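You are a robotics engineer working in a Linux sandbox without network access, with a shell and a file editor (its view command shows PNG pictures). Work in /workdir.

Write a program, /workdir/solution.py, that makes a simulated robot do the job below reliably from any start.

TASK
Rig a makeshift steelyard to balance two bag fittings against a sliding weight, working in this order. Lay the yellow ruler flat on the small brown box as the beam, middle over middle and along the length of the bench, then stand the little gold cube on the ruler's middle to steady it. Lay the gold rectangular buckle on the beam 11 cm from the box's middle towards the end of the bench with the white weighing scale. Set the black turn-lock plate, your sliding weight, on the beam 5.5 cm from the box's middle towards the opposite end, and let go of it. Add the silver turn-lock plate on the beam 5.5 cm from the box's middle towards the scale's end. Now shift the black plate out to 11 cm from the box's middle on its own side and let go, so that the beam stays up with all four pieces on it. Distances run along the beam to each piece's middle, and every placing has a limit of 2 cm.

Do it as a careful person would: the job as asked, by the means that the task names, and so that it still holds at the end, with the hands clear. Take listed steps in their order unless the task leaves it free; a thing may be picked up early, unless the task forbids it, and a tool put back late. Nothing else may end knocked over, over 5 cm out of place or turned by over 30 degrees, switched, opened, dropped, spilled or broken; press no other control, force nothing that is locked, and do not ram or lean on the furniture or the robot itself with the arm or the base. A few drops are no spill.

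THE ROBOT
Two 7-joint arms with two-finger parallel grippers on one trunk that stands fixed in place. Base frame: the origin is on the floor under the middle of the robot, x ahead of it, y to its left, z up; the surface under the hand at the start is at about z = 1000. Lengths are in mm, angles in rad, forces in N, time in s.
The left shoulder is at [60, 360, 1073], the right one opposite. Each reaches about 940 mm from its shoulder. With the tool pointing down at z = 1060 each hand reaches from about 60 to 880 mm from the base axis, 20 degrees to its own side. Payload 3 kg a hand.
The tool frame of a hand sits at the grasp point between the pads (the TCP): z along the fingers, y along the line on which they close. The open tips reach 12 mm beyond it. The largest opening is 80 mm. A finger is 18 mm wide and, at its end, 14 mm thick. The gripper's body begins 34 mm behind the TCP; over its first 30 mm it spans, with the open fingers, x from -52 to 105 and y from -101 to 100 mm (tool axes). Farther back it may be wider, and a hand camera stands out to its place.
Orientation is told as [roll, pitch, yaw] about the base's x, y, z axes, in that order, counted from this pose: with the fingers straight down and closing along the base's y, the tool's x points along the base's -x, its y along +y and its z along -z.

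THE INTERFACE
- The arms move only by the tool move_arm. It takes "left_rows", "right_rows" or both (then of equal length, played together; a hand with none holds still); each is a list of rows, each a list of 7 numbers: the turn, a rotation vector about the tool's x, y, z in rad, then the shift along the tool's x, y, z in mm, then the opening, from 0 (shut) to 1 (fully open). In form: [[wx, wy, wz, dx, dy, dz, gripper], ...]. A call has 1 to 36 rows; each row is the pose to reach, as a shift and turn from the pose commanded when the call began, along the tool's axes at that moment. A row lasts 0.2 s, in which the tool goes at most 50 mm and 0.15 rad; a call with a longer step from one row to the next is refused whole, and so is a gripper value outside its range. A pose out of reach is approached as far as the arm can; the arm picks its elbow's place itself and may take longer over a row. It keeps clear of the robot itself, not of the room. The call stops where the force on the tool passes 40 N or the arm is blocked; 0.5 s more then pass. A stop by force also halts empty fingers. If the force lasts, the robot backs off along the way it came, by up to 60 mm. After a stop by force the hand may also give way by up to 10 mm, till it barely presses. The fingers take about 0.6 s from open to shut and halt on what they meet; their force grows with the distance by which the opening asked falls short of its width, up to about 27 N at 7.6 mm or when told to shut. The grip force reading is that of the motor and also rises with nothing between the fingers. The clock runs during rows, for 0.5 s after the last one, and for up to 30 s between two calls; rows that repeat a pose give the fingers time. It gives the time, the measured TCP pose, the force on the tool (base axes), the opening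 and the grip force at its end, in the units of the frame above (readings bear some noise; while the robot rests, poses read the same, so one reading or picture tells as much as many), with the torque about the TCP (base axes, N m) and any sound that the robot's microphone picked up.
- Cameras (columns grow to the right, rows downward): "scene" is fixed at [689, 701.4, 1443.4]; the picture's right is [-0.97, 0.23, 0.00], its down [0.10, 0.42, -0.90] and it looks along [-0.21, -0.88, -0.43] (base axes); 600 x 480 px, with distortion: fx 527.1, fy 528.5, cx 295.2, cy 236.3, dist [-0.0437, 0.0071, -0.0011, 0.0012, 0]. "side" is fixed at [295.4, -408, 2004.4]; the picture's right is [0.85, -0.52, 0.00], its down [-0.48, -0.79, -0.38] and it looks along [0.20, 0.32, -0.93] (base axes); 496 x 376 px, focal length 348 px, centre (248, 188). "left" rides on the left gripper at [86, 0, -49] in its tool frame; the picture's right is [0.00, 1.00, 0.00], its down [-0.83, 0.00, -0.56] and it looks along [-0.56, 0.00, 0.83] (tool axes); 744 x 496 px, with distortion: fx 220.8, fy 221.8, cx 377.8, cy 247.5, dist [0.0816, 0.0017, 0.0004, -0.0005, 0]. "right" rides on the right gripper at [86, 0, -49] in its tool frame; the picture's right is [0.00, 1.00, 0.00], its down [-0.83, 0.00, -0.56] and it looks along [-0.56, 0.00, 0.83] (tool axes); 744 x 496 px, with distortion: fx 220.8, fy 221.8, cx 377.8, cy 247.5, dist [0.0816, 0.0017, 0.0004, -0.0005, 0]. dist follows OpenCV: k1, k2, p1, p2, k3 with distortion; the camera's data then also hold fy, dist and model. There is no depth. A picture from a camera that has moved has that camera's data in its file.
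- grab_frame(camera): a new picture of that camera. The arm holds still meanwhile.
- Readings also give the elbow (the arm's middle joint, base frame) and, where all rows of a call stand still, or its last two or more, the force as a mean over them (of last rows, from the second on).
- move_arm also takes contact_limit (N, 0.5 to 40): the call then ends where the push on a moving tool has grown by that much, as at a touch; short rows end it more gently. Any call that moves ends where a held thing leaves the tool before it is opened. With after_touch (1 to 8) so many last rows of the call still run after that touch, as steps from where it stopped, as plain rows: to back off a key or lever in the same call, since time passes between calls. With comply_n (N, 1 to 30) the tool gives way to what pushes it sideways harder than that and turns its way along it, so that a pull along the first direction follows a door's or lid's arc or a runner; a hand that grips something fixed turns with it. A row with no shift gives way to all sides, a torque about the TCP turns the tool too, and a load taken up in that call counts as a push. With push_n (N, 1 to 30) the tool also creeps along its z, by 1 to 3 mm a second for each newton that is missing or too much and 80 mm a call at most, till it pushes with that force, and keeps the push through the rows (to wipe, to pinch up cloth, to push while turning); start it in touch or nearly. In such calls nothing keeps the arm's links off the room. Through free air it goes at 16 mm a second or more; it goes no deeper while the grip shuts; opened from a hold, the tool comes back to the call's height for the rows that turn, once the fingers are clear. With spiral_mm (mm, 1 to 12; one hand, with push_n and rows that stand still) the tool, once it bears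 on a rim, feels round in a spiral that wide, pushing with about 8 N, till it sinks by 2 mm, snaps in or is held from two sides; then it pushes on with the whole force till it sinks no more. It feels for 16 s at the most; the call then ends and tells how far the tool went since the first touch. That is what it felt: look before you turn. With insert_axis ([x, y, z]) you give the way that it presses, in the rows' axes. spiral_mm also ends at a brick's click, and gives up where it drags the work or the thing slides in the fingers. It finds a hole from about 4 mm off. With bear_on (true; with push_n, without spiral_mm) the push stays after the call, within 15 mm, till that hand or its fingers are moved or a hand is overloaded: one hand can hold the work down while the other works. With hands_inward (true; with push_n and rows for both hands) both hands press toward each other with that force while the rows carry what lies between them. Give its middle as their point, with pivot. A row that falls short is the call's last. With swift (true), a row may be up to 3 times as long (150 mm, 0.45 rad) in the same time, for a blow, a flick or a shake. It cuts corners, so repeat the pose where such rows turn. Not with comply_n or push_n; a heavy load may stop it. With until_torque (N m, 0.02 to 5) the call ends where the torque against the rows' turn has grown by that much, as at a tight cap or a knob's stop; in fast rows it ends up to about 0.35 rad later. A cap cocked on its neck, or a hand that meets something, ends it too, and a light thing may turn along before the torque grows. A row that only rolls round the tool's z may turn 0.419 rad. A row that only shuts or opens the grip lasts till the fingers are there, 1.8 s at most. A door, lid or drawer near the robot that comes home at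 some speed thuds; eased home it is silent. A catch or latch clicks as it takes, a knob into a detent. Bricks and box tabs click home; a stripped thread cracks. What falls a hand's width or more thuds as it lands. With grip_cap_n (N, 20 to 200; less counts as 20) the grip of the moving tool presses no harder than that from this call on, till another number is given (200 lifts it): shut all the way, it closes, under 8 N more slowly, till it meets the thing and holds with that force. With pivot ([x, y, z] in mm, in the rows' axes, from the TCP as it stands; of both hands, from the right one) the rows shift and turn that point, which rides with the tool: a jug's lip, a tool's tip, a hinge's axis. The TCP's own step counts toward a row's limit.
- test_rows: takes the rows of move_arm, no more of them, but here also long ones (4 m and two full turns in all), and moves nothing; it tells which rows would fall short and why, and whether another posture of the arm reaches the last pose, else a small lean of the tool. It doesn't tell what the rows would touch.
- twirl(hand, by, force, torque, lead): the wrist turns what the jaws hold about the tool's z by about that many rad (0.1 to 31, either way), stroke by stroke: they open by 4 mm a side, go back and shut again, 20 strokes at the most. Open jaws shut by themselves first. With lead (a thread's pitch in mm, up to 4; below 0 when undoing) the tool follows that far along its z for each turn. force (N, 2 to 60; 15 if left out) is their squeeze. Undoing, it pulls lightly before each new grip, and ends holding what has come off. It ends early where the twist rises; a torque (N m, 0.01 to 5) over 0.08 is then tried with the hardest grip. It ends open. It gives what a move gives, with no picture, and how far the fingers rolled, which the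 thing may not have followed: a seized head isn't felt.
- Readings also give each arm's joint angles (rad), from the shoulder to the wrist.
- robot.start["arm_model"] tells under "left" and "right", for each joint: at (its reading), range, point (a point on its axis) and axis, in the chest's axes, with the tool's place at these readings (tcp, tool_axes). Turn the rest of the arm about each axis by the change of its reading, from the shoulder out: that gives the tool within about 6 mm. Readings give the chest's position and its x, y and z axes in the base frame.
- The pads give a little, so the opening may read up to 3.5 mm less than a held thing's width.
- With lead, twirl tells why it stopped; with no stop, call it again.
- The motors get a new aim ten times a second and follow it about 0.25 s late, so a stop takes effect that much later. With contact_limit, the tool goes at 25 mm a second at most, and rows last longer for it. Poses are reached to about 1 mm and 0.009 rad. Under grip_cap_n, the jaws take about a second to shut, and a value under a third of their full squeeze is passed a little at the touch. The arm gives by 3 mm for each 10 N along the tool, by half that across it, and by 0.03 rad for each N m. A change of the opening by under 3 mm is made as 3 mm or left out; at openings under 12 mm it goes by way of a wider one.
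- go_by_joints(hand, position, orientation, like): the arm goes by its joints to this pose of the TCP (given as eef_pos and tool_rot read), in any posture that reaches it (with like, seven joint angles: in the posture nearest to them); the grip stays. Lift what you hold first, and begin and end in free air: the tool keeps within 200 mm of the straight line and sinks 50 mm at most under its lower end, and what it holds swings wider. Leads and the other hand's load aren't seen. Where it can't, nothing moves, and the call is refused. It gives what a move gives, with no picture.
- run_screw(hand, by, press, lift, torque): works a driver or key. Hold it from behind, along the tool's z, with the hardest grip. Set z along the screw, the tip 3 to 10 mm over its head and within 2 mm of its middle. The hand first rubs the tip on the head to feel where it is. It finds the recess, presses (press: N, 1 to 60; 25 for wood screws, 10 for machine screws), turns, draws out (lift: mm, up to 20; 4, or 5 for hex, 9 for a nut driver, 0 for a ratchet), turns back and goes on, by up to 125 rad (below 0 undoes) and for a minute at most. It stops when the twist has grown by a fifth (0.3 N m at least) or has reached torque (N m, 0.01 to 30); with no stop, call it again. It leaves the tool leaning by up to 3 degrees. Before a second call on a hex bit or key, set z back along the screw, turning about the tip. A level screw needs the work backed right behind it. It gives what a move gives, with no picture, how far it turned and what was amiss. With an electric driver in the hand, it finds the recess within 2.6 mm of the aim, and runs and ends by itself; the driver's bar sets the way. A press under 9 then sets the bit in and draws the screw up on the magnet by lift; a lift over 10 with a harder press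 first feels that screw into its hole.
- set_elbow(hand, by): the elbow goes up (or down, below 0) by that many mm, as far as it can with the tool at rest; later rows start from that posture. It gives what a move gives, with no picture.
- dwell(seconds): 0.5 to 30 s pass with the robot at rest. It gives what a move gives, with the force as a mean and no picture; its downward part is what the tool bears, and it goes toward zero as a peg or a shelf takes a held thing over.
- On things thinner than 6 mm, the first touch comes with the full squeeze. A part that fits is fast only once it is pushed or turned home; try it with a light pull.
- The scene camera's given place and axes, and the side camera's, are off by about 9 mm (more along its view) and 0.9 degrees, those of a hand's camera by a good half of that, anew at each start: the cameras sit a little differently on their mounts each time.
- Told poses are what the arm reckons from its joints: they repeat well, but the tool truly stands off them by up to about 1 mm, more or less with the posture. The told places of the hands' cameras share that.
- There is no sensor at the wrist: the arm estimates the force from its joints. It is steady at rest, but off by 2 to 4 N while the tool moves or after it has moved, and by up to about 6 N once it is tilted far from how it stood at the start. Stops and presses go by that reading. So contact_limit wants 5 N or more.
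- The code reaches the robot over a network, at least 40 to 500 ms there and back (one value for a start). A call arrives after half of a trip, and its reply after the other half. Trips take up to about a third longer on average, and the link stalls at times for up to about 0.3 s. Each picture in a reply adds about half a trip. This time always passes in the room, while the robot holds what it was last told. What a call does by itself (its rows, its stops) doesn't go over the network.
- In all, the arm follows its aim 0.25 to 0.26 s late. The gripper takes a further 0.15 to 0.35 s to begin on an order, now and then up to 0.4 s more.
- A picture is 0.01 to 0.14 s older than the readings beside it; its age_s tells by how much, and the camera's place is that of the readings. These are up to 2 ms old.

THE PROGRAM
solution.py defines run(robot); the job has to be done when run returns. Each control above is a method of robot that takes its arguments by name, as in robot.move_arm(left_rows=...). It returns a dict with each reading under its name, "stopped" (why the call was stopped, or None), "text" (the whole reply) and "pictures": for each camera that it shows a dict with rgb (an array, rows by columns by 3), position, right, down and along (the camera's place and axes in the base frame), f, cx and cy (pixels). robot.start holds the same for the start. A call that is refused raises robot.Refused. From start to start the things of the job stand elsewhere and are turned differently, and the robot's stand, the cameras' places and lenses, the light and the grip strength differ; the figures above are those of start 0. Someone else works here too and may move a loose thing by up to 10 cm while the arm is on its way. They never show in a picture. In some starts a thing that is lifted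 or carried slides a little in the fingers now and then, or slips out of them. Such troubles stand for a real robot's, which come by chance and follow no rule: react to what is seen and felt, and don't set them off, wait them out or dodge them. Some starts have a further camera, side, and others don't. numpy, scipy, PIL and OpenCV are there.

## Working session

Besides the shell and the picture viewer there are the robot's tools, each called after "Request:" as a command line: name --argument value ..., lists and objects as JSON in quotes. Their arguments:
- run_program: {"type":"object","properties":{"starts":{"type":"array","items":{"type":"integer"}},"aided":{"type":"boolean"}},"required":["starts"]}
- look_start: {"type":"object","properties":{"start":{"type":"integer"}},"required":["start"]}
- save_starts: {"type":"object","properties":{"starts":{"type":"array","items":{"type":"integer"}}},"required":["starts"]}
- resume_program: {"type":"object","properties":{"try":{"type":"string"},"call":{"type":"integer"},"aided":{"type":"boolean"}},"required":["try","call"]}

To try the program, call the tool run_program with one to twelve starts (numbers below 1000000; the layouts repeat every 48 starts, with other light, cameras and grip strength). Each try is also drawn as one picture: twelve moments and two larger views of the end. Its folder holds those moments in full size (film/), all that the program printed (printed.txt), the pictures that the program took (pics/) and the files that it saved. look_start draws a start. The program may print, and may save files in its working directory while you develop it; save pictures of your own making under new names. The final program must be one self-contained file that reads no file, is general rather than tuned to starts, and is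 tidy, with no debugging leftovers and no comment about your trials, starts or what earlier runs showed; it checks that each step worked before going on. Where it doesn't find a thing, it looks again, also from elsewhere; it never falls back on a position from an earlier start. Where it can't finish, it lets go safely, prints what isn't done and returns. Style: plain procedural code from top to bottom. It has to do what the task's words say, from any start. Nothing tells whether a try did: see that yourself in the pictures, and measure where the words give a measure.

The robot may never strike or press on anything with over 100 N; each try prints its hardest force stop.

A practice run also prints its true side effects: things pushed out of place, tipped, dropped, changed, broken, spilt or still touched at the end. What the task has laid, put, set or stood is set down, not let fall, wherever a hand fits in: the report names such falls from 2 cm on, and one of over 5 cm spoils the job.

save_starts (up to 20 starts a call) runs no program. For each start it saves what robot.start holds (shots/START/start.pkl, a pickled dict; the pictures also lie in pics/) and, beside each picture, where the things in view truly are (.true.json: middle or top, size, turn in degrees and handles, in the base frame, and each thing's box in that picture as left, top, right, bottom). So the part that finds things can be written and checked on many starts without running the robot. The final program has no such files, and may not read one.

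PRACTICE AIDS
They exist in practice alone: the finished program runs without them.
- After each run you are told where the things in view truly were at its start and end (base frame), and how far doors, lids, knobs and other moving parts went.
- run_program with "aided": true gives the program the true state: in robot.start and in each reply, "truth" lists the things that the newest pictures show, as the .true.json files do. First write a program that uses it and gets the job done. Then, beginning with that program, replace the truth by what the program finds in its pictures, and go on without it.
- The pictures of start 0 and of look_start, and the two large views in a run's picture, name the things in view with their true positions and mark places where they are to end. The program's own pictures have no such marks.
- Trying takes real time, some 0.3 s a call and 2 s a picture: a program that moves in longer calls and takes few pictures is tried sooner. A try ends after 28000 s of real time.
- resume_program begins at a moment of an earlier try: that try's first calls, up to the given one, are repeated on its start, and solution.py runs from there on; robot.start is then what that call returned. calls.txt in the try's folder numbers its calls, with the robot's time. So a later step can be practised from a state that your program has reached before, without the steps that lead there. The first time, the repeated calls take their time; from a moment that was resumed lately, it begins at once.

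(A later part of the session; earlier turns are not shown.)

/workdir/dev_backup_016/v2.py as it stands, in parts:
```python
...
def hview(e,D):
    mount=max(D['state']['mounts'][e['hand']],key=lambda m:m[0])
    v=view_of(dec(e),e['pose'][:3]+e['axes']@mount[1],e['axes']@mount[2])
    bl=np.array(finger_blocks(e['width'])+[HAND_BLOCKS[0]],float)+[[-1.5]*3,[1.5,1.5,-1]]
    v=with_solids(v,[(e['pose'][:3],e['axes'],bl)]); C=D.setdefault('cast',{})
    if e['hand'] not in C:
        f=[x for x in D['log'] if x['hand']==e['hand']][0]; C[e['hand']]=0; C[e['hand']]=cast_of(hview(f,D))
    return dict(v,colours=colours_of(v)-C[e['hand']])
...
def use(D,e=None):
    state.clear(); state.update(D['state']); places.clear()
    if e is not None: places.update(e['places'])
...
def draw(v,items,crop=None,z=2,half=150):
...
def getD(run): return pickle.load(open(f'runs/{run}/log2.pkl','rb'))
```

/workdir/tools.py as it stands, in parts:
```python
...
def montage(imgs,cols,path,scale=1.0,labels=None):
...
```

Request:
run_program --starts '[1,2,3,5,57,71]' --aided true

```text
start 1: the program ran to its end; ended at 734 s after 281 calls; force stops 0; side effects: none; picture: runs/020_start1/film.png
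truly, at the start (base frame, mm): ruler middle [572.0, -208.0, 1001.0], turned -90.0 degrees; small brown box middle [720.0, 0.0, 1035.0], turned -90.0 degrees; letter die middle [735.0, -414.0, 1011.0], turned -40.0 degrees; buckle middle [559.0, 202.0, 1002.0], turned -134.0 degrees; turn-lock plate middle [640.0, 250.0, 1008.0], turned -90.0 degrees; turn-lock plate middle [560.0, 10.0, 1008.0], turned -90.0 degrees; counting scale tare key middle [603.0, 538.0, 1050.0], slid to -0.0 (shut 0.0, open 2.0); sample key middle [603.0, 566.0, 1050.0], slid to -0.0 (shut 0.0, open 2.0); eyelet box middle [785.0, 650.0, 1170.0], turned -87.0 degrees; zip stop box middle [785.0, 650.0, 1126.0], turned -93.0 degrees
truly, at the end (base frame, mm): ruler middle [720.0, 0.0, 1071.0], turned -90.0 degrees; small brown box middle [720.0, 0.0, 1035.0], turned -90.0 degrees; letter die middle [720.0, 0.0, 1084.0], turned -179.0 degrees; buckle middle [718.0, 109.0, 1075.0], turned 90.0 degrees; turn-lock plate middle [721.0, -111.0, 1081.0], turned -90.0 degrees; turn-lock plate middle [722.0, 55.0, 1081.0], turned -91.0 degrees; counting scale tare key middle [603.0, 538.0, 1050.0], slid to -0.0 (shut 0.0, open 2.0)
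truly, parts that move: counting scale tare key slides from 0 (shut) to 2 (open) mm: -0 at the start, -0 to -0 on the way, -0 at the end; sample key slides from 0 (shut) to 2 (open) mm: -0 at the start, -0 to -0 on the way, -0 at the end; counting scale pan slides from -2 (shut) to 12 (open) mm: 0.5 at the start, 0.5 to 0.5 on the way, 0.5 at the end
Done: the beam is up with all four pieces in their places.

start 2: the program ran to its end; ended at 2782 s after 1252 calls; force stops 0; side effects: die w tipped; picture: runs/020_start2/film.png
truly, at the start (base frame, mm): ruler middle [560.0, -223.0, 1001.0], turned -90.0 degrees; small brown box middle [670.0, -100.0, 1035.0], turned -90.0 degrees; letter die middle [469.0, -205.0, 1011.0], turned -144.0 degrees; buckle middle [625.0, -3.0, 1002.0], turned 113.0 degrees; turn-lock plate middle [590.0, 150.0, 1008.0], turned -90.0 degrees; turn-lock plate middle [510.0, -90.0, 1008.0], turned -90.0 degrees; counting scale tare key middle [553.0, 438.0, 1050.0], slid to -0.0 (shut 0.0, open 2.0); sample key middle [553.0, 466.0, 1050.0], slid to -0.0 (shut 0.0, open 2.0)
truly, at the end (base frame, mm): ruler middle [670.0, -100.0, 1071.0], turned -91.0 degrees; small brown box middle [670.0, -100.0, 1035.0], turned -90.0 degrees; letter die middle [504.0, 83.0, 1011.0], turned 179.0 degrees; buckle middle [489.0, 200.0, 1002.0], turned 90.0 degrees; turn-lock plate middle [590.0, 150.0, 1008.0], turned -90.0 degrees; turn-lock plate middle [510.0, -90.0, 1008.0], turned -90.0 degrees; counting scale middle [680.0, 570.0, 1040.0], turned -90.0 degrees
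truly, parts that move: counting scale tare key slides from 0 (shut) to 2 (open) mm: -0 at the start, -0 to -0 on the way, -0 at the end; sample key slides from 0 (shut) to 2 (open) mm: -0 at the start, -0 to -0 on the way, -0 at the end; counting scale pan slides from -2 (shut) to 12 (open) mm: 0.5 at the start, 0.5 to 0.5 on the way, 0.5 at the end
Not finished, as too many carries went wrong. Not done: cube at 0 mm, buckle at 110 mm, black plate at -55 mm, silver plate at 55 mm, black plate at -110 mm

start 3: the program ran to its end; ended at 575 s after 220 calls; force stops 0; side effects: none; picture: runs/020_start3/film.png
truly, at the start (base frame, mm): ruler middle [662.0, -225.0, 1001.0], turned -90.0 degrees; small brown box middle [720.0, 0.0, 1035.0], turned -90.0 degrees; letter die middle [840.0, -27.0, 1011.0], turned -81.0 degrees; buckle middle [813.0, 56.0, 1002.0], turned -55.0 degrees; turn-lock plate middle [640.0, 250.0, 1008.0], turned -90.0 degrees; turn-lock plate middle [560.0, 10.0, 1008.0], turned -90.0 degrees; counting scale tare key middle [603.0, 538.0, 1050.0], slid to -0.0 (shut 0.0, open 2.0); sample key middle [603.0, 566.0, 1050.0], slid to -0.0 (shut 0.0, open 2.0)
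truly, at the end (base frame, mm): ruler middle [721.0, 2.0, 1071.0], turned -89.0 degrees; small brown box middle [720.0, 0.0, 1035.0], turned -90.0 degrees; letter die middle [722.0, -1.0, 1084.0], turned -90.0 degrees; buckle middle [721.0, 111.0, 1075.0], turned -90.0 degrees; turn-lock plate middle [724.0, -112.0, 1081.0], turned -89.0 degrees; turn-lock plate middle [721.0, 56.0, 1081.0], turned -89.0 degrees
truly, parts that move: counting scale tare key slides from 0 (shut) to 2 (open) mm: -0 at the start, -0 to -0 on the way, -0 at the end; sample key slides from 0 (shut) to 2 (open) mm: -0 at the start, -0 to -0 on the way, -0 at the end; counting scale pan slides from -2 (shut) to 12 (open) mm: 0.5 at the start, 0.5 to 0.5 on the way, 0.5 at the end
Done: the beam is up with all four pieces in their places.

start 5: the program ran to its end; ended at 588 s after 242 calls; force stops 0; side effects: none; picture: runs/020_start5/film.png
truly, at the start (base frame, mm): ruler middle [668.0, -412.0, 1001.0], turned -90.0 degrees; small brown box middle [720.0, 50.0, 1035.0], turned -90.0 degrees; letter die middle [530.0, -81.0, 1011.0], turned 172.0 degrees; buckle middle [689.0, 130.0, 1002.0], turned -179.0 degrees; turn-lock plate middle [640.0, 300.0, 1008.0], turned -90.0 degrees; turn-lock plate middle [560.0, 60.0, 1008.0], turned -90.0 degrees; parcel tape roll middle [670.0, -700.0, 1072.0], turned 91.0 degrees
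truly, at the end (base frame, mm): ruler middle [720.0, 53.0, 1071.0], turned 90.0 degrees; small brown box middle [720.0, 50.0, 1035.0], turned -90.0 degrees; letter die middle [719.0, 51.0, 1084.0], turned 90.0 degrees; buckle middle [720.0, 162.0, 1075.0], turned -90.0 degrees; turn-lock plate middle [723.0, -61.0, 1081.0], turned -89.0 degrees; turn-lock plate middle [721.0, 106.0, 1081.0], turned -90.0 degrees; parcel tape roll middle [670.0, -700.0, 1072.0], turned 91.0 degrees
truly, parts that move: counting scale tare key slides from 0 (shut) to 2 (open) mm: -0 at the start, -0 to -0 on the way, -0 at the end; sample key slides from 0 (shut) to 2 (open) mm: -0 at the start, -0 to -0 on the way, -0 at the end; counting scale pan slides from -2 (shut) to 12 (open) mm: 0.5 at the start, 0.5 to 0.5 on the way, 0.5 at the end
Done: the beam is up with all four pieces in their places.

start 57: the program ran to its end; ended at 926 s after 361 calls; force stops 0; side effects: rule tipped; die w tipped; rule on the floor; rule was dropped, not set down; picture: runs/020_start57/film.png
truly, at the start (base frame, mm): ruler middle [606.0, -528.0, 1001.0], turned -90.0 degrees; small brown box middle [670.0, -50.0, 1035.0], turned -90.0 degrees; letter die middle [605.0, -182.0, 1011.0], turned 72.0 degrees; buckle middle [716.0, 146.0, 1002.0], turned 136.0 degrees; turn-lock plate middle [590.0, 200.0, 1008.0], turned -90.0 degrees; turn-lock plate middle [510.0, -40.0, 1008.0], turned -90.0 degrees; counting scale tare key middle [553.0, 488.0, 1050.0], slid to -0.0 (shut 0.0, open 2.0)
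truly, at the end (base frame, mm): ruler middle [279.0, -130.0, 1.0], turned 44.0 degrees; small brown box middle [670.0, -50.0, 1035.0], turned -90.0 degrees; letter die middle [489.0, -350.0, 1011.0], turned 156.0 degrees; buckle middle [743.0, 208.0, 1002.0], turned 108.0 degrees; turn-lock plate middle [491.0, 11.0, 1008.0], turned -91.0 degrees; turn-lock plate middle [494.0, 40.0, 1017.0], turned 88.0 degrees; eyelet box middle [735.0, 600.0, 1170.0], turned -87.0 degrees; counting scale pan middle [708.0, 620.0, 1099.0], slid to 0.5 (shut -2.0, open 12.0); zip stop box middle [735.0, 600.0, 1126.0], turned -93.0 degrees; counting scale middle [680.0, 620.0, 1040.0], turned -90.0 degrees
truly, parts that move: counting scale tare key slides from 0 (shut) to 2 (open) mm: -0 at the start, -0 to -0 on the way, -0 at the end; counting scale pan slides from -2 (shut) to 12 (open) mm: 0.5 at the start, 0.5 to 0.5 on the way, 0.5 at the end; sample key slides from 0 (shut) to 2 (open) mm: -0 at the start, -0 to -0 on the way, -0 at the end
Not finished, as the silver plate was not found. Not done: ruler at 0 mm, cube at 0 mm, buckle at 110 mm, black plate at -55 mm, silver plate at 55 mm, black plate at -110 mm

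start 71: the program ran to its end; ended at 1740 s after 631 calls; force stops 0; side effects: rule tipped; die w tipped; picture: runs/020_start71/film.png
truly, at the start (base frame, mm): ruler middle [479.0, -239.0, 1001.0], turned -90.0 degrees; small brown box middle [670.0, 0.0, 1035.0], turned -90.0 degrees; letter die middle [645.0, -339.0, 1011.0], turned 54.0 degrees; buckle middle [594.0, 84.0, 1002.0], turned 66.0 degrees; turn-lock plate middle [590.0, 250.0, 1008.0], turned -90.0 degrees; turn-lock plate middle [510.0, 10.0, 1008.0], turned -90.0 degrees; counting scale tare key middle [553.0, 538.0, 1050.0], slid to -0.0 (shut 0.0, open 2.0); sample key middle [553.0, 566.0, 1050.0], slid to -0.0 (shut 0.0, open 2.0); order sheet middle [970.0, -270.0, 1000.0], its own corners [[892.0, -434.0, 1000.0], [1099.0, -398.0, 1000.0], [1048.0, -106.0, 1000.0], [841.0, -142.0, 1000.0]], 100% lying open
truly, at the end (base frame, mm): ruler middle [662.0, -293.0, 1004.0], turned -69.0 degrees; small brown box middle [670.0, 0.0, 1035.0], turned -90.0 degrees; letter die middle [699.0, -300.0, 1011.0], turned -88.0 degrees; buckle middle [594.0, 84.0, 1002.0], turned 66.0 degrees; turn-lock plate middle [590.0, 250.0, 1008.0], turned -90.0 degrees; turn-lock plate middle [729.0, -389.0, 1008.0], turned -91.0 degrees
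truly, parts that move: counting scale tare key slides from 0 (shut) to 2 (open) mm: -0 at the start, -0 to -0 on the way, -0 at the end; sample key slides from 0 (shut) to 2 (open) mm: -0 at the start, -0 to -0 on the way, -0 at the end; counting scale pan slides from -2 (shut) to 12 (open) mm: 0.5 at the start, 0.5 to 0.5 on the way, 0.5 at the end
Not finished, as too many carries went wrong. Not done: ruler at 0 mm, cube at 0 mm, buckle at 110 mm, black plate at -55 mm, silver plate at 55 mm, black plate at -110 mm
```

```bash
cd /workdir; F='grep -v -E "see (box|ruler) \(|DRIFT True"'; echo == 2; grep -v -E "see (box|ruler) \(|DRIFT True" runs/020_start2/dbg.txt | cut -c1-140 | sed -n '1,110p'
```

```text
== 2
  73.1      #8 see cube (469 -205 1000 y35) err 0 0 0 a-1 fit 0.51 0.1s
  77.8      #9 see cube (467 -208 1000 y40) err -2 -3 0 a5 fit 0.42 0.2s
  79.5   pick True w 21.8 h 0.5 cube (469 -205 1000 y35) err 1 -1 0 a0
  91.5    release cube (490 109 1012 y89 p-69 r0) err 0 9 11 a0 TILT 70 BIG ruler tilt 0.0
  95.3   set True
  95.3   FIND cube [ 490.  109. 1010.] true [ 490   96 1000   90]
 101.1      #10 see cube (490 95 1000 y89) err 0 -1 0 a0 TILT 90 fit 0.66 0.2s
 102.9      #11 see cube (491 96 1000 y90) err 1 0 0 a1 TILT 90 fit 0.64 0.2s
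 102.9 survey 157s box (670 -101 1000 y90) err 0 -1 0 a0; ruler (559 -224 1000 y89) err -1 -1 0 a0; cube (491 96 1000 y90) err 1 0 0 a1 TILT
 102.9 PLAN 4s ruler 0 -> buckle left turn 180 lean -5 off 0 lift 0 [ 489.9  199.4 1000.     1.6]
 109.5      #12 see buckle (625 -4 1000 y112) err 0 -1 0 a0 fit 0.73 0.7s
 118.0      #13 see buckle (627 -6 1000 y113) err 2 -3 0 a0 fit 0.66 0.8s
 120.4   pick True w 36.0 h 0.6 buckle (625 -4 1000 y112) err 1 -1 0 a0
 127.1    release buckle (490 199 1001 y89) err 1 -1 1 a0 ruler tilt 0.0
 131.1   set True
 135.7 PLAN 1s ruler 0 -> ruler right turn 0 lean 0 off 0 lift 0 [ 671.1 -100.6 1070.     1.6]
 156.3      #16 see ruler NONE fit 0.00 0.4s
 158.3   pick True w 33.1 h 0.2 ruler (560 -224 1000 y90) err 0 -1 0 a0
 158.3      mark ruler 0.0485
 182.4    release ruler (560 -224 1000 y90) err 39 -223 -48 a-71 TILT 90 BIG ruler tilt 90.0
 184.5    release ruler (560 -224 1000 y90) err 40 -223 -48 a31 TILT 90 BIG ruler tilt 90.0
 198.0   HANDOVER left [ 520.   157.  1235.    -1.6  180.  1237. ]
 209.8      #18 see box NONE fit 0.00 0.4s
 209.8    release ruler (671 -101 1071 y89) err 0 0 -2 a0 TILT 179 ruler tilt 179.0
 213.6   set True
 224.6 PLAN 1s ruler 0 -> ruler right turn 0 lean 0 off 0 lift 0 [ 670.2 -100.4 1070.     1.6]
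 239.4      #21 see ruler NONE fit 0.00 0.9s
 241.9   pick True w 33.1 h 0.0 ruler (670 -102 1070 y89) err -1 -1 0 a0 TILT 180
 241.9      mark ruler 0.0035
 266.0    release ruler (670 -102 1070 y89) err 151 -100 21 a1 TILT 90 BIG ruler tilt 90.0
 267.4    release ruler (670 -102 1070 y89) err 151 -100 22 a13 TILT 90 BIG ruler tilt 90.0
 283.0   HANDOVER left [ 519.   156.  1234.     1.6    0.  1236. ]
 295.3      #23 see box NONE fit 0.00 0.2s
 295.3    release ruler (670 -100 1071 y89) err 0 0 -1 a0 ruler tilt 1.0
 298.9   set True
 316.5      #25 see cube (489 96 1000 y89) err -1 0 0 a-1 TILT 90 fit 0.49 0.2s
 316.5      mark cube 0.0006
 320.2      #26 see cube (489 95 1000 y89) err -1 -1 0 a-1 TILT 90 fit 0.51 0.1s
 320.2      mark cube 0.0005
 320.2   FACE tipped True cube (489 95 1000 y89) err -1 -1 0 a-1 TILT 90
 320.2 PLAN 14s cube 0 -> cube left turn 180 lean -25 off 0 lift 4 [ 489.9   79.5 1010.3    3.1]
 336.0      #27 see cube (490 96 1000 y89) err 0 0 0 a0 TILT 90 fit 0.58 0.2s
 340.8      #28 see cube (488 91 1000 y82) err -2 -5 0 a-8 TILT 90 fit 0.43 0.2s
 342.8   pick True w 21.8 h 0.5 cube (490 96 1000 y89) err -1 0 0 a3 TILT 90
 357.3    release cube (490 79 1012 y179 p-69 r0) err -11 -1 11 a0 TILT 160 BIG ruler tilt 0.0
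 361.1   set True
 361.1   FIND cube [ 490.   79. 1010.] true [ 501   80 1001  160]
 363.9      #29 see cube (504 79 1000 y180) err 3 -1 -1 a1 TILT 160 fit 0.64 1.0s
 365.9      #30 see cube (504 80 1000 y180) err 3 0 -1 a1 TILT 160 fit 0.66 0.2s
 373.6      #32 see cube (504 80 1000 y268) err 3 0 -1 a-1 TILT 160 fit 0.52 0.1s
 373.6      mark cube 0.0011
 377.2      #33 see cube (504 80 1000 y270) err 3 0 -1 a1 TILT 160 fit 0.51 0.2s
 377.2      mark cube 0.0008
 377.2   FACE tipped True cube (504 80 1000 y270) err 3 0 -1 a1 TILT 160
 377.2 PLAN 11s cube 0 -> cube right turn 180 lean -25 off 0 lift 4 [ 489.9   80.3 1010.3    3.1]
 390.5      #34 see cube (503 79 1000 y271) err 2 -1 -1 a2 TILT 160 fit 0.65 0.2s
 395.2      #35 see cube (504 80 1000 y271) err 3 0 -1 a1 TILT 160 fit 0.50 0.2s
 397.1   pick True w 21.8 h 0.5 cube (503 79 1000 y271) err -1 -2 0 a1 TILT 180
 404.8    TRAVEL SHORT right [ 522.2    62.8  1060.2     0.89    0.11] [ 543.06   73.83 1059.42   -0.      0.78]
 404.8   set False
 413.1    release cube (503 79 1001 y271) err -1 -1 0 a1 TILT 180 ruler tilt 0.0
 417.1   set True
 417.1   FIND box [ 670. -100. 1000.] true [ 670 -100 1000    0]
 431.9      #39 see cube (503 80 1000 y270) err -1 0 0 a0 TILT 180 fit 0.51 0.2s
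 431.9      mark cube 0.0006
 435.6      #40 see cube (504 79 1000 y274) err 0 -1 0 a3 TILT 180 fit 0.51 0.2s
 435.6      mark cube 0.0009
 435.6   FACE tipped True cube (504 79 1000 y274) err 0 -1 0 a3 TILT 180
 435.6 PLAN 11s cube 0 -> cube right turn 180 lean -25 off 0 lift 4 [ 491.1   79.4 1010.3    3.1]
 443.8      #41 see cube (504 79 1000 y272) err 0 -1 0 a1 TILT 180 fit 0.65 0.2s
 448.6      #42 see cube (504 82 1000 y272) err 0 2 0 a1 TILT 180 fit 0.46 0.1s
 450.4   pick True w 21.8 h 0.5 cube (504 79 1000 y272) err 1 -1 0 a0 TILT 180
 458.1    TRAVEL SHORT right [ 521.6    60.6  1059.2     0.88    0.12] [ 543.84   72.57 1059.42   -0.      0.78]
 458.1   set False
 466.4    release cube (504 79 1001 y272) err 0 -2 -1 a0 TILT 180 ruler tilt 0.0
 470.4   set True
 470.4   FIND box [ 671. -101. 1000.] true [ 670 -100 1000    0]
 482.8      #46 see cube (504 80 1000 y272) err 0 -1 0 a0 TILT 180 fit 0.51 0.2s
 482.8      mark cube 0.0005
 486.5      #47 see cube (504 80 1000 y272) err 0 -1 0 a0 TILT 180 fit 0.52 0.2s
 486.5      mark cube 0.0004
 486.5   FACE tipped True cube (504 80 1000 y272) err 0 -1 0 a0 TILT 180
 486.5 PLAN 13s cube 0 -> cube right turn 180 lean -25 off 0 lift 4 [ 490.    79.6 1010.3    3.1]
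 496.0      #48 see cube (504 80 1000 y272) err 0 -1 0 a1 TILT 180 fit 0.65 0.6s
 500.9      #49 see cube (504 84 1000 y271) err 0 3 0 a0 TILT 180 fit 0.45 0.2s
 502.7   pick True w 21.8 h 0.5 cube (504 80 1000 y272) err 0 -1 0 a1 TILT 180
 510.5    TRAVEL SHORT right [ 522.6    63.   1059.4     0.89    0.11] [ 543.4    73.3  1059.42   -0.      0.78]
 510.5   set False
 518.8    release cube (504 80 1001 y272) err 0 0 0 a1 TILT 180 ruler tilt 0.0
 522.8   set True
 522.8   FIND box [ 670. -100. 1000.] true [ 670 -100 1000    0]
 535.5      #53 see cube (504 80 1000 y272) err 0 0 0 a0 TILT 180 fit 0.52 0.2s
 535.5      mark cube 0.0005
 539.2      #54 see cube (505 79 1000 y275) err 1 -1 0 a3 TILT 180 fit 0.51 0.1s
 539.2      mark cube 0.0004
 539.2   FACE tipped True cube (505 79 1000 y275) err 1 -1 0 a3 TILT 180
 539.2 PLAN 11s cube 0 -> cube right turn 180 lean -25 off 0 lift 4 [ 490.8   80.  1010.3    3.1]
 548.0      #55 see cube (504 80 1000 y273) err 0 0 0 a1 TILT 180 fit 0.65 0.2s
 552.9      #56 see cube (504 82 1000 y272) err 0 2 0 a0 TILT 180 fit 0.44 0.2s
 554.7   pick True w 21.8 h 0.5 cube (504 80 1000 y273) err 0 0 0 a0 TILT 180
 562.5    TRAVEL SHORT right [ 522.2    62.5  1060.1     0.9     0.11] [ 543.49   73.14 1059.42   -0.      0.78]
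 562.5   set False
 570.9    release cube (504 80 1001 y273) err 0 -1 0 a0 TILT 180 ruler tilt 0.0
 574.9   set True
 574.9   FIND box [ 671. -100. 1000.] true [ 670 -100 1000    0]
 587.8      #60 see cube (504 80 1000 y272) err -1 -1 0 a0 TILT 180 fit 0.51 0.2s
 587.8      mark cube 0.0007
 591.5      #61 see cube (505 80 1000 y274) err 0 -1 0 a2 TILT 180 fit 0.54 0.1s
 591.5      mark cube 0.0006
 591.5   FACE tipped True cube (505 80 1000 y274) err 0 -1 0 a2 TILT 180
```

```bash
cd /workdir; echo == 57; grep -v -E "see (box) \(|DRIFT True" runs/020_start57/dbg.txt | cut -c1-150 | sed -n '1,140p'
```

```text
== 57
  66.4      #8 see cube (605 -182 1000 y72) err 0 0 0 a0 fit 0.72 0.2s
  71.3      #9 see cube (605 -182 1000 y71) err 0 0 0 a-1 fit 0.61 0.2s
  73.2   pick True w 21.8 h 0.5 cube (605 -182 1000 y72) err 0 0 0 a0
  81.2    release cube (489 -171 1001 y179) err 0 1 0 a1 ruler tilt 0.0
  85.2   set True
  99.5      #10 see cube (489 -172 1000 y179) err -1 0 0 a-1 fit 0.60 0.2s
 104.4      #11 see cube (492 -173 1000 y171) err 2 -1 0 a-8 BIG fit 0.52 0.2s
 106.3   pick True w 21.6 h 0.5 cube (489 -172 1000 y179) err -1 0 0 a0
 116.9    release cube (489 -171 1012 y179 p-69 r0) err -10 1 11 a1 TILT 70 BIG ruler tilt 0.0
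 121.0   set True
 121.0   FIND cube [ 489. -171. 1010.] true [ 502 -172 1000   90]
 123.9      #12 see cube (501 -172 1000 y179) err -1 0 0 a0 TILT 90 fit 0.65 0.4s
 125.8      #13 see cube (501 -173 1000 y179) err -1 -1 0 a-1 TILT 90 fit 0.66 0.3s
 125.8 survey 199s box (670 -53 1000 y89) err 0 -3 0 a0; ruler (605 -530 1000 y89) err -1 -2 0 a0; cube (501 -173 1000 y359) err -1 -1 0 a-1 TILT 90; 
 125.8 PLAN 1s ruler 0 -> buckle left turn 180 lean 0 off 0 lift 0 [ 761.5  246.9 1000.     1.6]
 136.0      #14 see buckle (717 145 1000 y136) err 1 -1 0 a0 fit 0.77 0.3s
 144.8      #15 see buckle (718 144 1000 y136) err 2 -2 0 a0 fit 0.63 0.4s
 146.8   pick True w 35.9 h 0.3 buckle (717 145 1000 y136) err 1 -1 0 a0
 148.2    STOP stopped in row 8 (left hand): the held thing left the tool; the commanded pose is now the 
 150.4    TRAVEL SHORT left [ 751.9  224.  1042.3   -1.4    0. ] [ 761.48  246.9  1036.3    -1.58    0.  ]
 150.4   set False
 150.4   set False
 153.0   FIND buckle [ 752.  224. 1042.] true [ 743  208 1000    0]
 156.8      #16 see buckle (744 206 1000 y107) err 1 -2 0 a-1 fit 0.70 0.4s
 158.8      #17 see buckle (745 207 1000 y107) err 2 -1 0 a0 fit 0.70 0.4s
 163.0 PLAN 1s ruler 0 -> ruler right turn 180 lean 0 off 0 lift 0 [ 670.3  -51.2 1070.     4.7]
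 174.7      #19 see ruler (605 -529 1000 y89) err -1 -1 0 a-1 fit 0.73 0.4s
 183.3      #20 see ruler (606 -532 1000 y89) err 0 -4 0 a-1 fit 0.64 0.7s
 185.7   pick True w 33.0 h 0.2 ruler (605 -530 1000 y89) err -1 -2 0 a-1
 185.7      mark ruler 0.0506
 187.3    STOP stopped in row 24 (right hand): the held thing left the tool; the commanded pose is now th
 192.6    TRAVEL SHORT right [ 521.3  -122.6  1154.6    -1.57    0.01] [ 520.   -122.2  1205.     -1.57    0.  ]
 192.6   HANDOVER right [ 537.  -124.  1000.    -1.6    6.  1005. ]
 192.6   set False
 192.6   set False
 195.2   FIND ruler [ 521. -123. 1155.] true [ 537 -124 1000    7]
 199.8      #22 see ruler (534 -116 1004 y83 p5 r0) err -3 8 4 a-3 TILT 7 BIG fit 0.56 5.8s
 206.8      #23 see ruler (534 -124 1002 y86 p0 r0) err -3 0 2 a-1 TILT 7 fit 0.63 4.6s
 214.2 PLAN 2s ruler 0 -> silver plate left turn 180 lean 0 off 0 lift 7 [ 490.5  130.8 1000.     1.6]
 227.0      #25 see silver plate (510 -41 1000 y89) err 0 -1 0 a0 fit 0.71 0.5s
 234.8      #26 see silver plate (509 -42 1000 y89) err -1 -2 0 a-1 fit 0.50 0.6s
 237.1   pick True w 5.2 h 0.5 silver plate (510 -41 1000 y89) err 0 -1 0 a0
 243.0    release silver plate (490 131 1001 y89) err -1 -1 1 a1 ruler tilt 0.0
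 246.8   set True
 251.0 PLAN 2s ruler 0 -> cube right turn 0 lean -5 off 0 lift 4 [ 487.9 -349.6 1000.     6.3]
 262.9      #28 see cube (502 -172 1000 y358) err 0 0 0 a-21 TILT 90 BIG fit 0.55 0.2s
 267.8      #29 see cube (504 -172 1000 y359) err 2 0 0 a-21 TILT 90 BIG fit 0.52 0.2s
 269.8   pick True w 21.6 h 0.5 cube (502 -172 1000 y358) err 0 0 0 a24 TILT 90 BIG
 275.9    release cube (488 -350 1001 y359) err -1 -1 1 a-24 TILT 90 BIG ruler tilt 8.0
 280.1   set True
 284.3 PLAN 0s ruler 0 -> ruler right turn 0 lean 0 off 0 lift 0 [ 669.   -50.5 1070.     1.6]
 289.8      #31 see ruler (520 54 1000 y89) err 1 5 0 a0 TILT 8 fit 0.70 0.3s
 289.8    check False ruler moved
 289.8   pick False w 50.6  ruler (520 54 1000 y89) err 1 5 0 a0 TILT 8
 289.8   FIND ruler [ 520.   54. 1000.] true [ 519   49 1000    8]
 294.4      #32 see ruler (517 48 1000 y89) err -2 -1 0 a0 TILT 8 fit 0.50 4.8s
 299.8      #33 see ruler (517 46 1000 y90) err -2 -3 0 a0 TILT 8 fit 0.48 7.5s
 299.8 PLAN 2s ruler 0 -> silver plate left turn 180 lean 0 off 0 lift 7 [ 491.1  280.6 1000.     1.6]
 315.6      #34 see silver plate (490 131 1000 y89) err -1 -1 0 a0 fit 0.63 0.4s
 320.8      #35 see silver plate NONE fit 0.00 0.4s
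 322.9   pick True w 5.2 h 0.5 silver plate (490 131 1000 y89) err 0 -1 0 a0
 328.6    release silver plate (491 281 1001 y89) err 0 -1 0 a0 ruler tilt 1.0
 332.6   set True
 337.0 PLAN 1s ruler 0 -> ruler right turn 0 lean 0 off 0 lift 0 [ 670.3  -50.9 1070.     1.6]
 349.5      #37 see ruler (521 203 1000 y93) err 1 3 0 a0 TILT 5 fit 0.54 0.6s
 349.5    check False ruler moved
 349.5   pick False w 50.6  ruler (521 203 1000 y93) err 1 3 0 a0 TILT 5
 349.5   FIND ruler [ 521.  203. 1000.] true [ 520  200 1000    5]
 354.2      #38 see ruler (519 204 1003 y93 p2 r0) err -1 4 3 a-1 TILT 5 fit 0.54 6.6s
 360.2      #39 see ruler (516 201 1003 y93 p0 r0) err -4 1 3 a0 TILT 5 fit 0.60 3.6s
 360.2 PLAN 1s ruler 0 -> silver plate left turn 180 lean 0 off 0 lift 7 [ 612.5  309.5 1000.     1.6]
 376.4      #40 see silver plate (490 281 1000 y89) err -1 -1 0 a0 fit 0.48 0.5s
 381.5      #41 see silver plate NONE fit 0.00 0.4s
 383.6   pick True w 5.2 h 0.5 silver plate (490 281 1000 y89) err 0 -1 0 a1
 389.1    release silver plate (613 309 1001 y89) err 1 -1 0 a1 ruler tilt 1.0
 393.0   set True
 398.6 PLAN 0s ruler 0 -> ruler left turn 180 lean 0 off 0 lift 0 [ 670.3  -50.9 1070.     1.6]
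 403.7      #43 see ruler NONE fit 0.00 0.2s
 403.7    check False ruler moved
 403.7   pick False w 51.0  ruler (516 201 1003 y93 p0 r0) err -128 -29 3 a-2 TILT 4 BIG
 403.7   FIND ruler [ 516.  201. 1003.] true [ 644  230 1000    4]
 408.1      #44 see ruler (645 235 1004 y93 p3 r0) err 1 5 4 a-3 TILT 4 fit 0.48 5.8s
 415.3      #45 see ruler (643 239 1003 y92 p4 r0) err -1 9 3 a-3 TILT 4 BIG fit 0.61 3.8s
 415.3 PLAN 1s ruler 0 -> silver plate left turn 180 lean 0 off 0 lift 7 [ 522.5  310.  1000.     1.6]
 424.9      #46 see silver plate (612 309 1000 y89) err 0 -1 0 a0 fit 0.39 0.4s
 429.9      #47 see silver plate NONE fit 0.00 0.4s
 432.0   pick True w 5.2 h 0.5 silver plate (612 309 1000 y89) err 0 -1 0 a0
 437.1    release silver plate (523 310 1001 y89) err 0 -2 0 a0 ruler tilt 1.0
 441.1   set True
 445.5 PLAN 0s ruler 0 -> ruler left turn 180 lean 0 off 0 lift 0 [ 670.2  -50.6 1070.     1.6]
 450.9      #49 see ruler NONE fit 0.00 0.4s
 450.9    check False ruler moved
 450.9   pick False w 51.0  ruler (643 239 1003 y92 p4 r0) err 88 7 -1 a-4 BIG
 450.9   FIND ruler [ 643.  239. 1003.] true [ 555  232 1004    0]
 455.8      #50 see ruler (554 235 1003 y96 p2 r0) err -1 3 -1 a0 fit 0.71 6.6s
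 463.8      #51 see ruler (555 235 1004 y95 p2 r0) err 0 3 0 a-1 fit 0.70 4.7s
 463.8 PLAN 1s ruler 0 -> silver plate left turn 180 lean 0 off 0 lift 7 [ 642.4  309.5 1000.     1.6]
 474.0      #52 see silver plate (522 311 1000 y89) err -1 -1 0 a0 fit 0.43 0.9s
 479.3      #53 see silver plate NONE fit 0.00 0.5s
 481.5   pick True w 5.2 h 0.5 silver plate (522 311 1000 y89) err -1 -1 0 a0
 487.0    release silver plate (642 310 1001 y89) err -1 -1 0 a0 ruler tilt 0.0
 491.1   set True
 495.4 PLAN 1s ruler 0 -> black plate left turn 180 lean 0 off 0 lift 7 [ 490.6   10.6 1000.     1.6]
 502.3      #55 see black plate (591 200 1000 y90) err 1 0 0 a1 fit 0.57 0.6s
 507.3      #56 see black plate NONE fit 0.00 0.5s
 509.7   pick True w 5.2 h 0.5 black plate (591 200 1000 y90) err 0 0 0 a1
 515.9    release black plate (491 11 1001 y89) err 0 0 0 a0 ruler tilt 4.0
 519.9   set True
 524.0 PLAN 1s ruler 0 -> ruler left turn 180 lean 0 off 0 lift 0 [ 670.2  -50.4 1070.     1.6]
 529.5      #58 see ruler NONE fit 0.00 0.3s
 529.5    check False ruler moved
 529.5   pick False w 51.0  ruler (555 235 1004 y95 p2 r0) err -120 4 4 a-1 TILT 4 BIG
 529.5   FIND ruler [ 555.  235. 1004.] true [ 675  231 1000    4]
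 534.0      #59 see ruler (669 220 1009 y282 p5 r0) err -6 -11 9 a5 TILT 4 BIG fit 0.54 6.0s
 541.6      #60 see ruler (675 238 1005 y95 p3 r0) err 0 7 5 a-2 TILT 4 BIG fit 0.52 5.8s
 541.6 PLAN 1s ruler 0 -> silver plate left turn 180 lean 0 off 0 lift 7 [ 552.4  310.3 1000.     1.6]
 554.6      #61 see silver plate (643 311 1000 y89) err 0 0 0 a0 fit 0.39 0.4s
 559.8      #62 see silver plate NONE fit 0.00 0.5s
 562.4   pick True w 5.2 h 0.5 silver plate (643 311 1000 y89) err 0 0 0 a0
 567.6    release silver plate (552 310 1001 y89) err 0 -1 0 a0 ruler tilt 4.0
 571.7   set True
 576.0 PLAN 0s ruler 0 -> ruler left turn 180 lean 0 off 0 lift 0 [ 670.2  -50.8 1070.     1.6]
 581.4      #64 see ruler NONE fit 0.00 0.5s
 581.4    check False ruler moved
 581.4   pick False w 51.0  ruler (675 238 1005 y95 p3 r0) err 89 6 5 a-2 TILT 4 BIG
 581.4   FIND ruler [ 675.  238. 1005.] true [ 586  232 1000    4]
 586.1      #65 see ruler (587 225 1004 y277 p3 r0) err 1 -7 4 a0 TILT 4 BIG fit 0.64 5.7s
 593.6      #66 see ruler (582 243 1005 y93 p5 r0) err -4 11 5 a-4 TILT 4 BIG fit 0.58 4.8s
 593.6 PLAN 2s ruler 0 -> silver plate left turn 180 lean 0 off 0 lift 7 [ 492.   250.3 1000.     1.6]
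 605.4      #67 see silver plate NONE fit 0.00 0.6s
 605.4   pick False w 23.9  silver plate (552 310 1000 y89) err 0 -1 0 a0
 605.4   FIND silver plate [ 552.  310. 1000.] true [ 552  311 1000    0]
 610.3      #68 see silver plate (549 310 1000 y92) err -3 -1 0 a3 fit 0.44 1.0s
 612.9      #69 see silver plate (551 311 1000 y89) err -1 0 0 a-1 fit 0.58 0.5s
 612.9 PLAN 1s ruler 0 -> silver plate left turn 0 lean 0 off 0 lift 7 [ 492.   250.3 1000.     4.7]
 619.4      #70 see silver plate NONE fit 0.00 0.7s
 626.7   pick True w 5.2 h 0.5 silver plate (551 311 1000 y89) err 0 0 0 a0
 626.7    STOP stopped in row 2 (left hand): the held thing left the tool; the commanded pose is now the 
 627.8   set False
 627.8   set False
```

```bash
cd /workdir; grep -v -E "see (box) \(|DRIFT True" runs/020_start57/dbg.txt | cut -c1-130 | sed -n '141,175p'; echo == 71; grep -v -E "see (box) \(|DRIFT True|see cube \(|mark cube" runs/020_start71/dbg.txt | cut -c1-140 | sed -n '1,100p'
```

```text
 630.4   FIND silver plate [ 551.  310. 1044.] true [ 551  312 1000    0]
 634.6      #71 see silver plate (552 311 1000 y90) err 1 -1 0 a2 fit 0.45 1.0s
 637.3      #72 see silver plate (550 311 1000 y85) err -1 -1 0 a-4 fit 0.48 0.4s
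 642.3 PLAN 1s ruler 0 -> silver plate left turn 0 lean 0 off 0 lift 7 [ 491.7  250.4 1000.     4.7]
 649.1      #74 see silver plate (550 313 1000 y89) err -1 1 0 a0 fit 0.38 0.4s
 654.3      #75 see silver plate NONE fit 0.00 0.6s
 656.9   pick True w 5.2 h 0.5 silver plate (550 313 1000 y89) err 0 2 0 a0
 667.9    release silver plate (492 250 1001 y269) err 0 -2 0 a0 ruler tilt 3.0
 671.9   set True
 677.2 PLAN 0s ruler 0 -> ruler left turn 180 lean 0 off 0 lift 0 [ 669.9  -51.2 1070.     1.6]
 682.9      #77 see ruler NONE fit 0.00 0.3s
 682.9    check False ruler moved
 682.9   pick False w 51.0  ruler (582 243 1005 y93 p5 r0) err 130 -84 8 a-10 TILT 5 BIG
 682.9   FIND ruler [ 582.  243. 1005.] true [452 327 997   5]
 687.7      #78 see ruler (452 325 1000 y102) err 0 -2 3 a0 TILT 5 fit 0.62 4.9s
 695.3      #79 see ruler (455 324 1000 y103) err 3 -3 3 a0 TILT 5 fit 0.56 2.0s
 695.3 PLAN 1s ruler 0 -> silver plate left turn 0 lean 0 off 0 lift 7 [ 581.7  249.3 1000.     4.7]
 704.2      #80 see silver plate NONE fit 0.00 0.5s
 704.2   pick False w 23.1  silver plate (492 250 1000 y269) err 0 -2 0 a0
 704.2   FIND silver plate [ 492.  250. 1000.] true [ 492  252 1000    0]
 709.2      #81 see silver plate (491 251 1000 y269) err -1 -1 0 a-1 fit 0.48 0.6s
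 711.5      #82 see silver plate (493 252 1000 y269) err 1 0 0 a-1 fit 0.48 0.3s
 711.5 PLAN 4s ruler 0 -> silver plate right turn 180 lean 0 off 0 lift 7 [ 490.8   99.8 1000.     4.7]
 727.0      #83 see silver plate NONE fit 0.00 0.5s
 733.8   pick True w 5.2 h 0.5 silver plate (493 252 1000 y269) err 1 0 0 a0
 739.5    release silver plate (491 100 1001 y269) err 1 0 0 a0 ruler tilt 7.0
 743.4   set True
 747.5 PLAN 1s ruler 0 -> ruler left turn 180 lean 0 off 0 lift 0 [ 669.5  -50.8 1070.     1.6]
 757.8      #85 see ruler (445 174 1000 y103) err -3 -1 4 a-1 TILT 5 fit 0.39 0.3s
 757.8    check False ruler moved
 757.8   pick False w 51.0  ruler (445 174 1000 y103) err -3 -1 4 a-1 TILT 5
 757.8   FIND ruler [ 445.  174. 1000.] true [448 175 996   5]
 762.2      #86 see ruler (449 168 1004 y284 p1 r0) err 1 -7 8 a1 TILT 5 BIG fit 0.66 2.7s
 766.7      #87 see ruler (450 172 1002 y104 p0 r0) err 2 -3 6 a0 TILT 5 fit 0.69 2.1s
 766.7 PLAN 2s ruler 0 -> silver plate right turn 180 lean 0 off 0 lift 7 [ 489.2 -109.8 1000.     4.7]
== 71
  67.8      #8 see cube NONE fit 0.00 0.1s
  67.8   pick False w 40.0  cube (646 -339 1000 y53) err 1 0 0 a0
  67.8   FIND cube [ 646. -339. 1000.] true [ 645 -339 1000    0]
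  91.2   pick True w 21.8 h 0.5 cube (645 -339 1000 y53) err 0 0 0 a-1
 104.2    release cube (639 -333 1012 y360 p-69 r0) err 10 0 12 a-1 TILT 70 BIG ruler tilt 0.0
 108.4   set True
 108.4   FIND cube [ 639. -333. 1010.] true [ 627 -333 1000   90]
 112.6 survey 155s box (669 -3 1000 y90) err -1 -3 0 a0; ruler (480 -239 1000 y90) err 1 0 0 a0; cube (627 -333 1000 y451) err 0 0 0 a40 TIL
 112.6 PLAN 2s ruler 0 -> ruler right turn 0 lean 0 off 0 lift 0 [ 669.    -2.6 1070.     1.6]
 119.2      #15 see ruler (479 -234 1000 y90) err 0 5 0 a0 fit 0.73 0.5s
 128.4      #16 see ruler (479 -230 1000 y90) err 0 9 0 a0 BIG fit 0.61 0.4s
 130.7   pick True w 32.9 h 0.6 ruler (479 -239 1000 y90) err 0 0 0 a0
 130.7      mark ruler 0.0367
 155.9    release ruler (479 -239 1000 y90) err -40 -238 -49 a55 TILT 90 BIG ruler tilt 90.0
 157.4    release ruler (479 -239 1000 y90) err -41 -237 -49 a-11 TILT 90 BIG ruler tilt 90.0
 172.9   HANDOVER left [ 521.    77.  1154.    -1.6  180.  1156. ]
 187.2    release ruler (669 -3 1071 y90) err 0 -1 5 a0 TILT 178 ruler tilt 178.0
 191.3   set True
 205.8      #19 see ruler (670 1 1070 y89) err 1 3 0 a0 TILT 180 fit 0.53 0.5s
 205.8 PLAN 2s ruler 0 -> ruler left turn 180 lean 0 off 0 lift 0 [ 670.     0.4 1070.     1.6]
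 221.6      #20 see ruler (668 -5 1070 y89) err -1 -3 0 a-1 TILT 180 fit 0.66 1.1s
 230.3      #21 see ruler NONE fit 0.00 0.9s
 233.5   pick True w 32.9 h 0.5 ruler (668 1 1070 y89) err 0 3 0 a-1 TILT 180
 233.5      mark ruler 0.0035
 235.8    STOP stopped in row 23 (left hand): the held thing left the tool; the commanded pose is now the
 241.4    TRAVEL SHORT left [ 560.7   89.5 1094.4    0.7   -0. ] [ 519.97  122.5  1205.      1.57    0.  ]
 241.4   HANDOVER left [ 557.    99.  1000.    -2.4  171.  1005. ]
 241.4   set False
 241.4   set False
 244.3   FIND ruler [ 561.   90. 1094.] true [ 557   99 1000  170]
 247.3      #23 see ruler (558 102 1010 y42 p4 r0) err 1 3 10 a-2 TILT 170 BIG fit 0.61 5.5s
 255.8      #24 see ruler (551 95 1006 y224 p2 r0) err -6 -4 6 a1 TILT 170 fit 0.52 4.0s
 263.0 PLAN 4s ruler 0 -> silver plate right turn 0 lean -10 off -6 lift 7 [ 519.2  -90.7 1000.     1.6]
 276.9      #26 see silver plate (510 13 1000 y90) err 0 3 0 a0 fit 0.64 0.5s
 282.5      #27 see silver plate (510 15 1000 y90) err 0 5 0 a1 fit 0.46 0.6s
 285.0   pick True w 5.0 h 0.5 silver plate (510 13 1000 y90) err 0 3 0 a-1
 293.8    release silver plate (519 -91 1001 y90) err -1 2 0 a0 ruler tilt 174.0
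 297.8   set True
 302.3 PLAN 2s ruler 0 -> ruler right turn 180 lean 0 off -20 lift 0 [ 669.8    0.3 1070.     4.7]
 308.2      #29 see ruler NONE fit 0.00 0.5s
 308.2    check False ruler moved
 308.2   pick False w 50.9  ruler (551 95 1006 y224 p2 r0) err -14 95 6 a-1 TILT 173 BIG
 308.2   FIND ruler [ 551.   95. 1006.] true [ 565    0 1000  173]
 312.1      #30 see ruler (562 -6 1005 y228 p3 r0) err -3 -6 5 a2 TILT 173 fit 0.53 4.8s
 319.1      #31 see ruler (560 -7 1005 y227 p3 r0) err -5 -7 5 a2 TILT 173 BIG fit 0.53 9.0s
 319.1 PLAN 1s ruler 0 -> silver plate right turn 0 lean 0 off 0 lift 7 [ 519.8 -239.7 1000.     1.6]
 331.5      #32 see silver plate (519 -92 1000 y90) err -1 1 0 a0 fit 0.62 0.5s
 337.1      #33 see silver plate (521 -90 1000 y89) err 1 3 0 a-1 fit 0.39 0.6s
 339.6   pick True w 5.0 h 0.5 silver plate (519 -92 1000 y90) err -1 1 0 a0
 345.6    release silver plate (520 -240 1001 y90) err -1 2 0 a0 ruler tilt 180.0
 350.2   set True
 354.5 PLAN 1s ruler 0 -> ruler right turn 180 lean 0 off -20 lift 0 [ 669.6    0.2 1070.     4.7]
 359.9      #35 see ruler (588 -62 1000 y243) err 40 72 0 a0 TILT 179 BIG fit 0.38 0.6s
 359.9    check False ruler moved
 359.9   pick False w 50.9  ruler (588 -62 1000 y243) err 40 72 0 a0 TILT 179 BIG
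 359.9   FIND ruler [ 588.  -62. 1000.] true [ 548 -134 1000  179]
 363.8      #36 see ruler (549 -134 1002 y62 p1 r0) err 1 0 2 a-1 TILT 179 fit 0.74 6.1s
 371.6      #37 see ruler (548 -134 1003 y62 p0 r0) err 0 0 3 a0 TILT 179 fit 0.75 4.5s
 371.6 PLAN 1s ruler 0 -> silver plate right turn 0 lean 0 off 0 lift 7 [ 519.6 -359.8 1000.     1.6]
 381.9      #38 see silver plate (520 -240 1000 y90) err 0 2 0 a0 fit 0.59 0.5s
 387.4      #39 see silver plate (522 -238 1000 y91) err 2 4 0 a2 fit 0.44 0.5s
 389.9   pick True w 5.0 h 0.5 silver plate (520 -240 1000 y90) err -1 2 0 a-1
 389.9    STOP stopped in row 2 (right hand): the held thing left the tool; the commanded pose is now the
 391.2   set False
 391.2   set False
 395.5   FIND silver plate [ 521. -241. 1044.] true [ 525 -246 1000    0]
 399.7      #40 see silver plate (525 -246 1000 y95) err 0 0 0 a3 fit 0.54 1.0s
 402.6      #41 see silver plate (525 -246 1000 y95) err 0 0 0 a2 fit 0.52 0.6s
 407.4 PLAN 1s ruler 0 -> silver plate right turn 0 lean 0 off 0 lift 7 [ 520.2 -359.8 1000.     1.6]
 414.2      #43 see silver plate (525 -245 1000 y92) err 0 1 0 a0 fit 0.60 0.5s
 419.8      #44 see silver plate (524 -243 1000 y92) err 0 3 0 a0 fit 0.39 0.5s
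 422.4   pick True w 5.0 h 0.5 silver plate (525 -245 1000 y92) err 0 1 0 a0
 428.1    release silver plate (520 -360 1001 y90) err 0 1 0 a0 ruler tilt 179.0
 432.3   set True
 436.9 PLAN 2s ruler 0 -> ruler right turn 0 lean 0 off 0 lift 0 [ 669.9    0.2 1070.     1.6]
 442.4      #46 see ruler (574 -185 1000 y65) err 30 61 0 a1 TILT 179 BIG fit 0.48 0.3s
 442.4    check False ruler moved
 442.4   pick False w 50.9  ruler (574 -185 1000 y65) err 30 61 0 a1 TILT 179 BIG
 442.4   FIND ruler [ 574. -185. 1000.] true [ 544 -246 1000  179]
 446.5      #47 see ruler (542 -251 1004 y246 p2 r0) err -2 -5 4 a2 TILT 179 fit 0.73 5.1s
 453.5      #48 see ruler (543 -250 1003 y246 p0 r0) err -1 -4 3 a1 TILT 179 fit 0.77 3.7s
 453.5 PLAN 1s ruler 0 -> silver plate right turn 0 lean 0 off 0 lift 7 [ 729.9 -359.8 1000.     1.6]
 463.9      #49 see silver plate (520 -360 1000 y90) err 0 1 0 a1 fit 0.50 0.4s
 469.4      #50 see silver plate (522 -358 1000 y91) err 2 3 0 a1 fit 0.48 0.4s
 472.0   pick True w 5.0 h 0.5 silver plate (520 -360 1000 y90) err 0 1 0 a1
 478.4    release silver plate (730 -360 1001 y90) err 0 1 1 a0 ruler tilt 179.0
 482.6   set True
 487.1 PLAN 2s ruler 0 -> ruler right turn 180 lean 0 off 0 lift 0 [ 670.3    0.4 1070.     4.7]
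 493.7      #52 see ruler NONE fit 0.00 0.1s
 493.7    check False ruler moved
 493.7   pick False w 50.9  ruler (543 -250 1003 y246 p0 r0) err -205 -7 3 a-3 TILT 179 BIG
 493.7   FIND ruler [ 543. -250. 1003.] true [ 748 -243 1000  179]
 497.6      #53 see ruler (755 -245 1000 y249) err 7 -2 0 a1 TILT 179 BIG fit 0.74 7.4s
 506.3      #54 see ruler (751 -236 1003 y67 p4 r0) err 3 7 3 a-1 TILT 179 BIG fit 0.75 4.2s
 506.3 PLAN 1s ruler 0 -> silver plate right turn 0 lean 0 off 0 lift 7 [ 820.3 -359.6 1000.     1.6]
 517.2      #55 see silver plate (730 -359 1000 y90) err 0 2 0 a1 fit 0.53 0.3s
 522.6      #56 see silver plate (730 -358 1000 y91) err 0 3 0 a1 fit 0.45 0.6s
 525.1   pick True w 5.0 h 0.5 silver plate (730 -359 1000 y90) err 0 2 0 a0
 530.6    release silver plate (820 -360 1001 y90) err -1 2 0 a0 ruler tilt 180.0
 534.8   set True
```

```bash
cd /workdir; cat > dev/t20.py <<'EOF'
exec(open('/workdir/dev/v2.py').read())
ims=[];lab=[]
for run,i,n,z in (('020_start2',30,'cube',4),('020_start2',32,'cube',4),('020_start2',35,'cube',2),('020_start57',23,'silver plate',2),('020_start57',25,'silver plate',2),('020_start57',26,'silver plate',1.5),('020_start57',34,'silver plate',2),('020_start57',40,'silver plate',2)):
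    D=getD(run); e=D['log'][i]; use(D,e); v=hview(e,D)
    ims.append(draw(v,[],crop=e['places'][n],z=z,half=170)); lab.append(run+' %d'%i)
montage(ims,4,'v/t20.png',labels=lab)
EOF
python dev/t20.py
```

```text
(no output)
```

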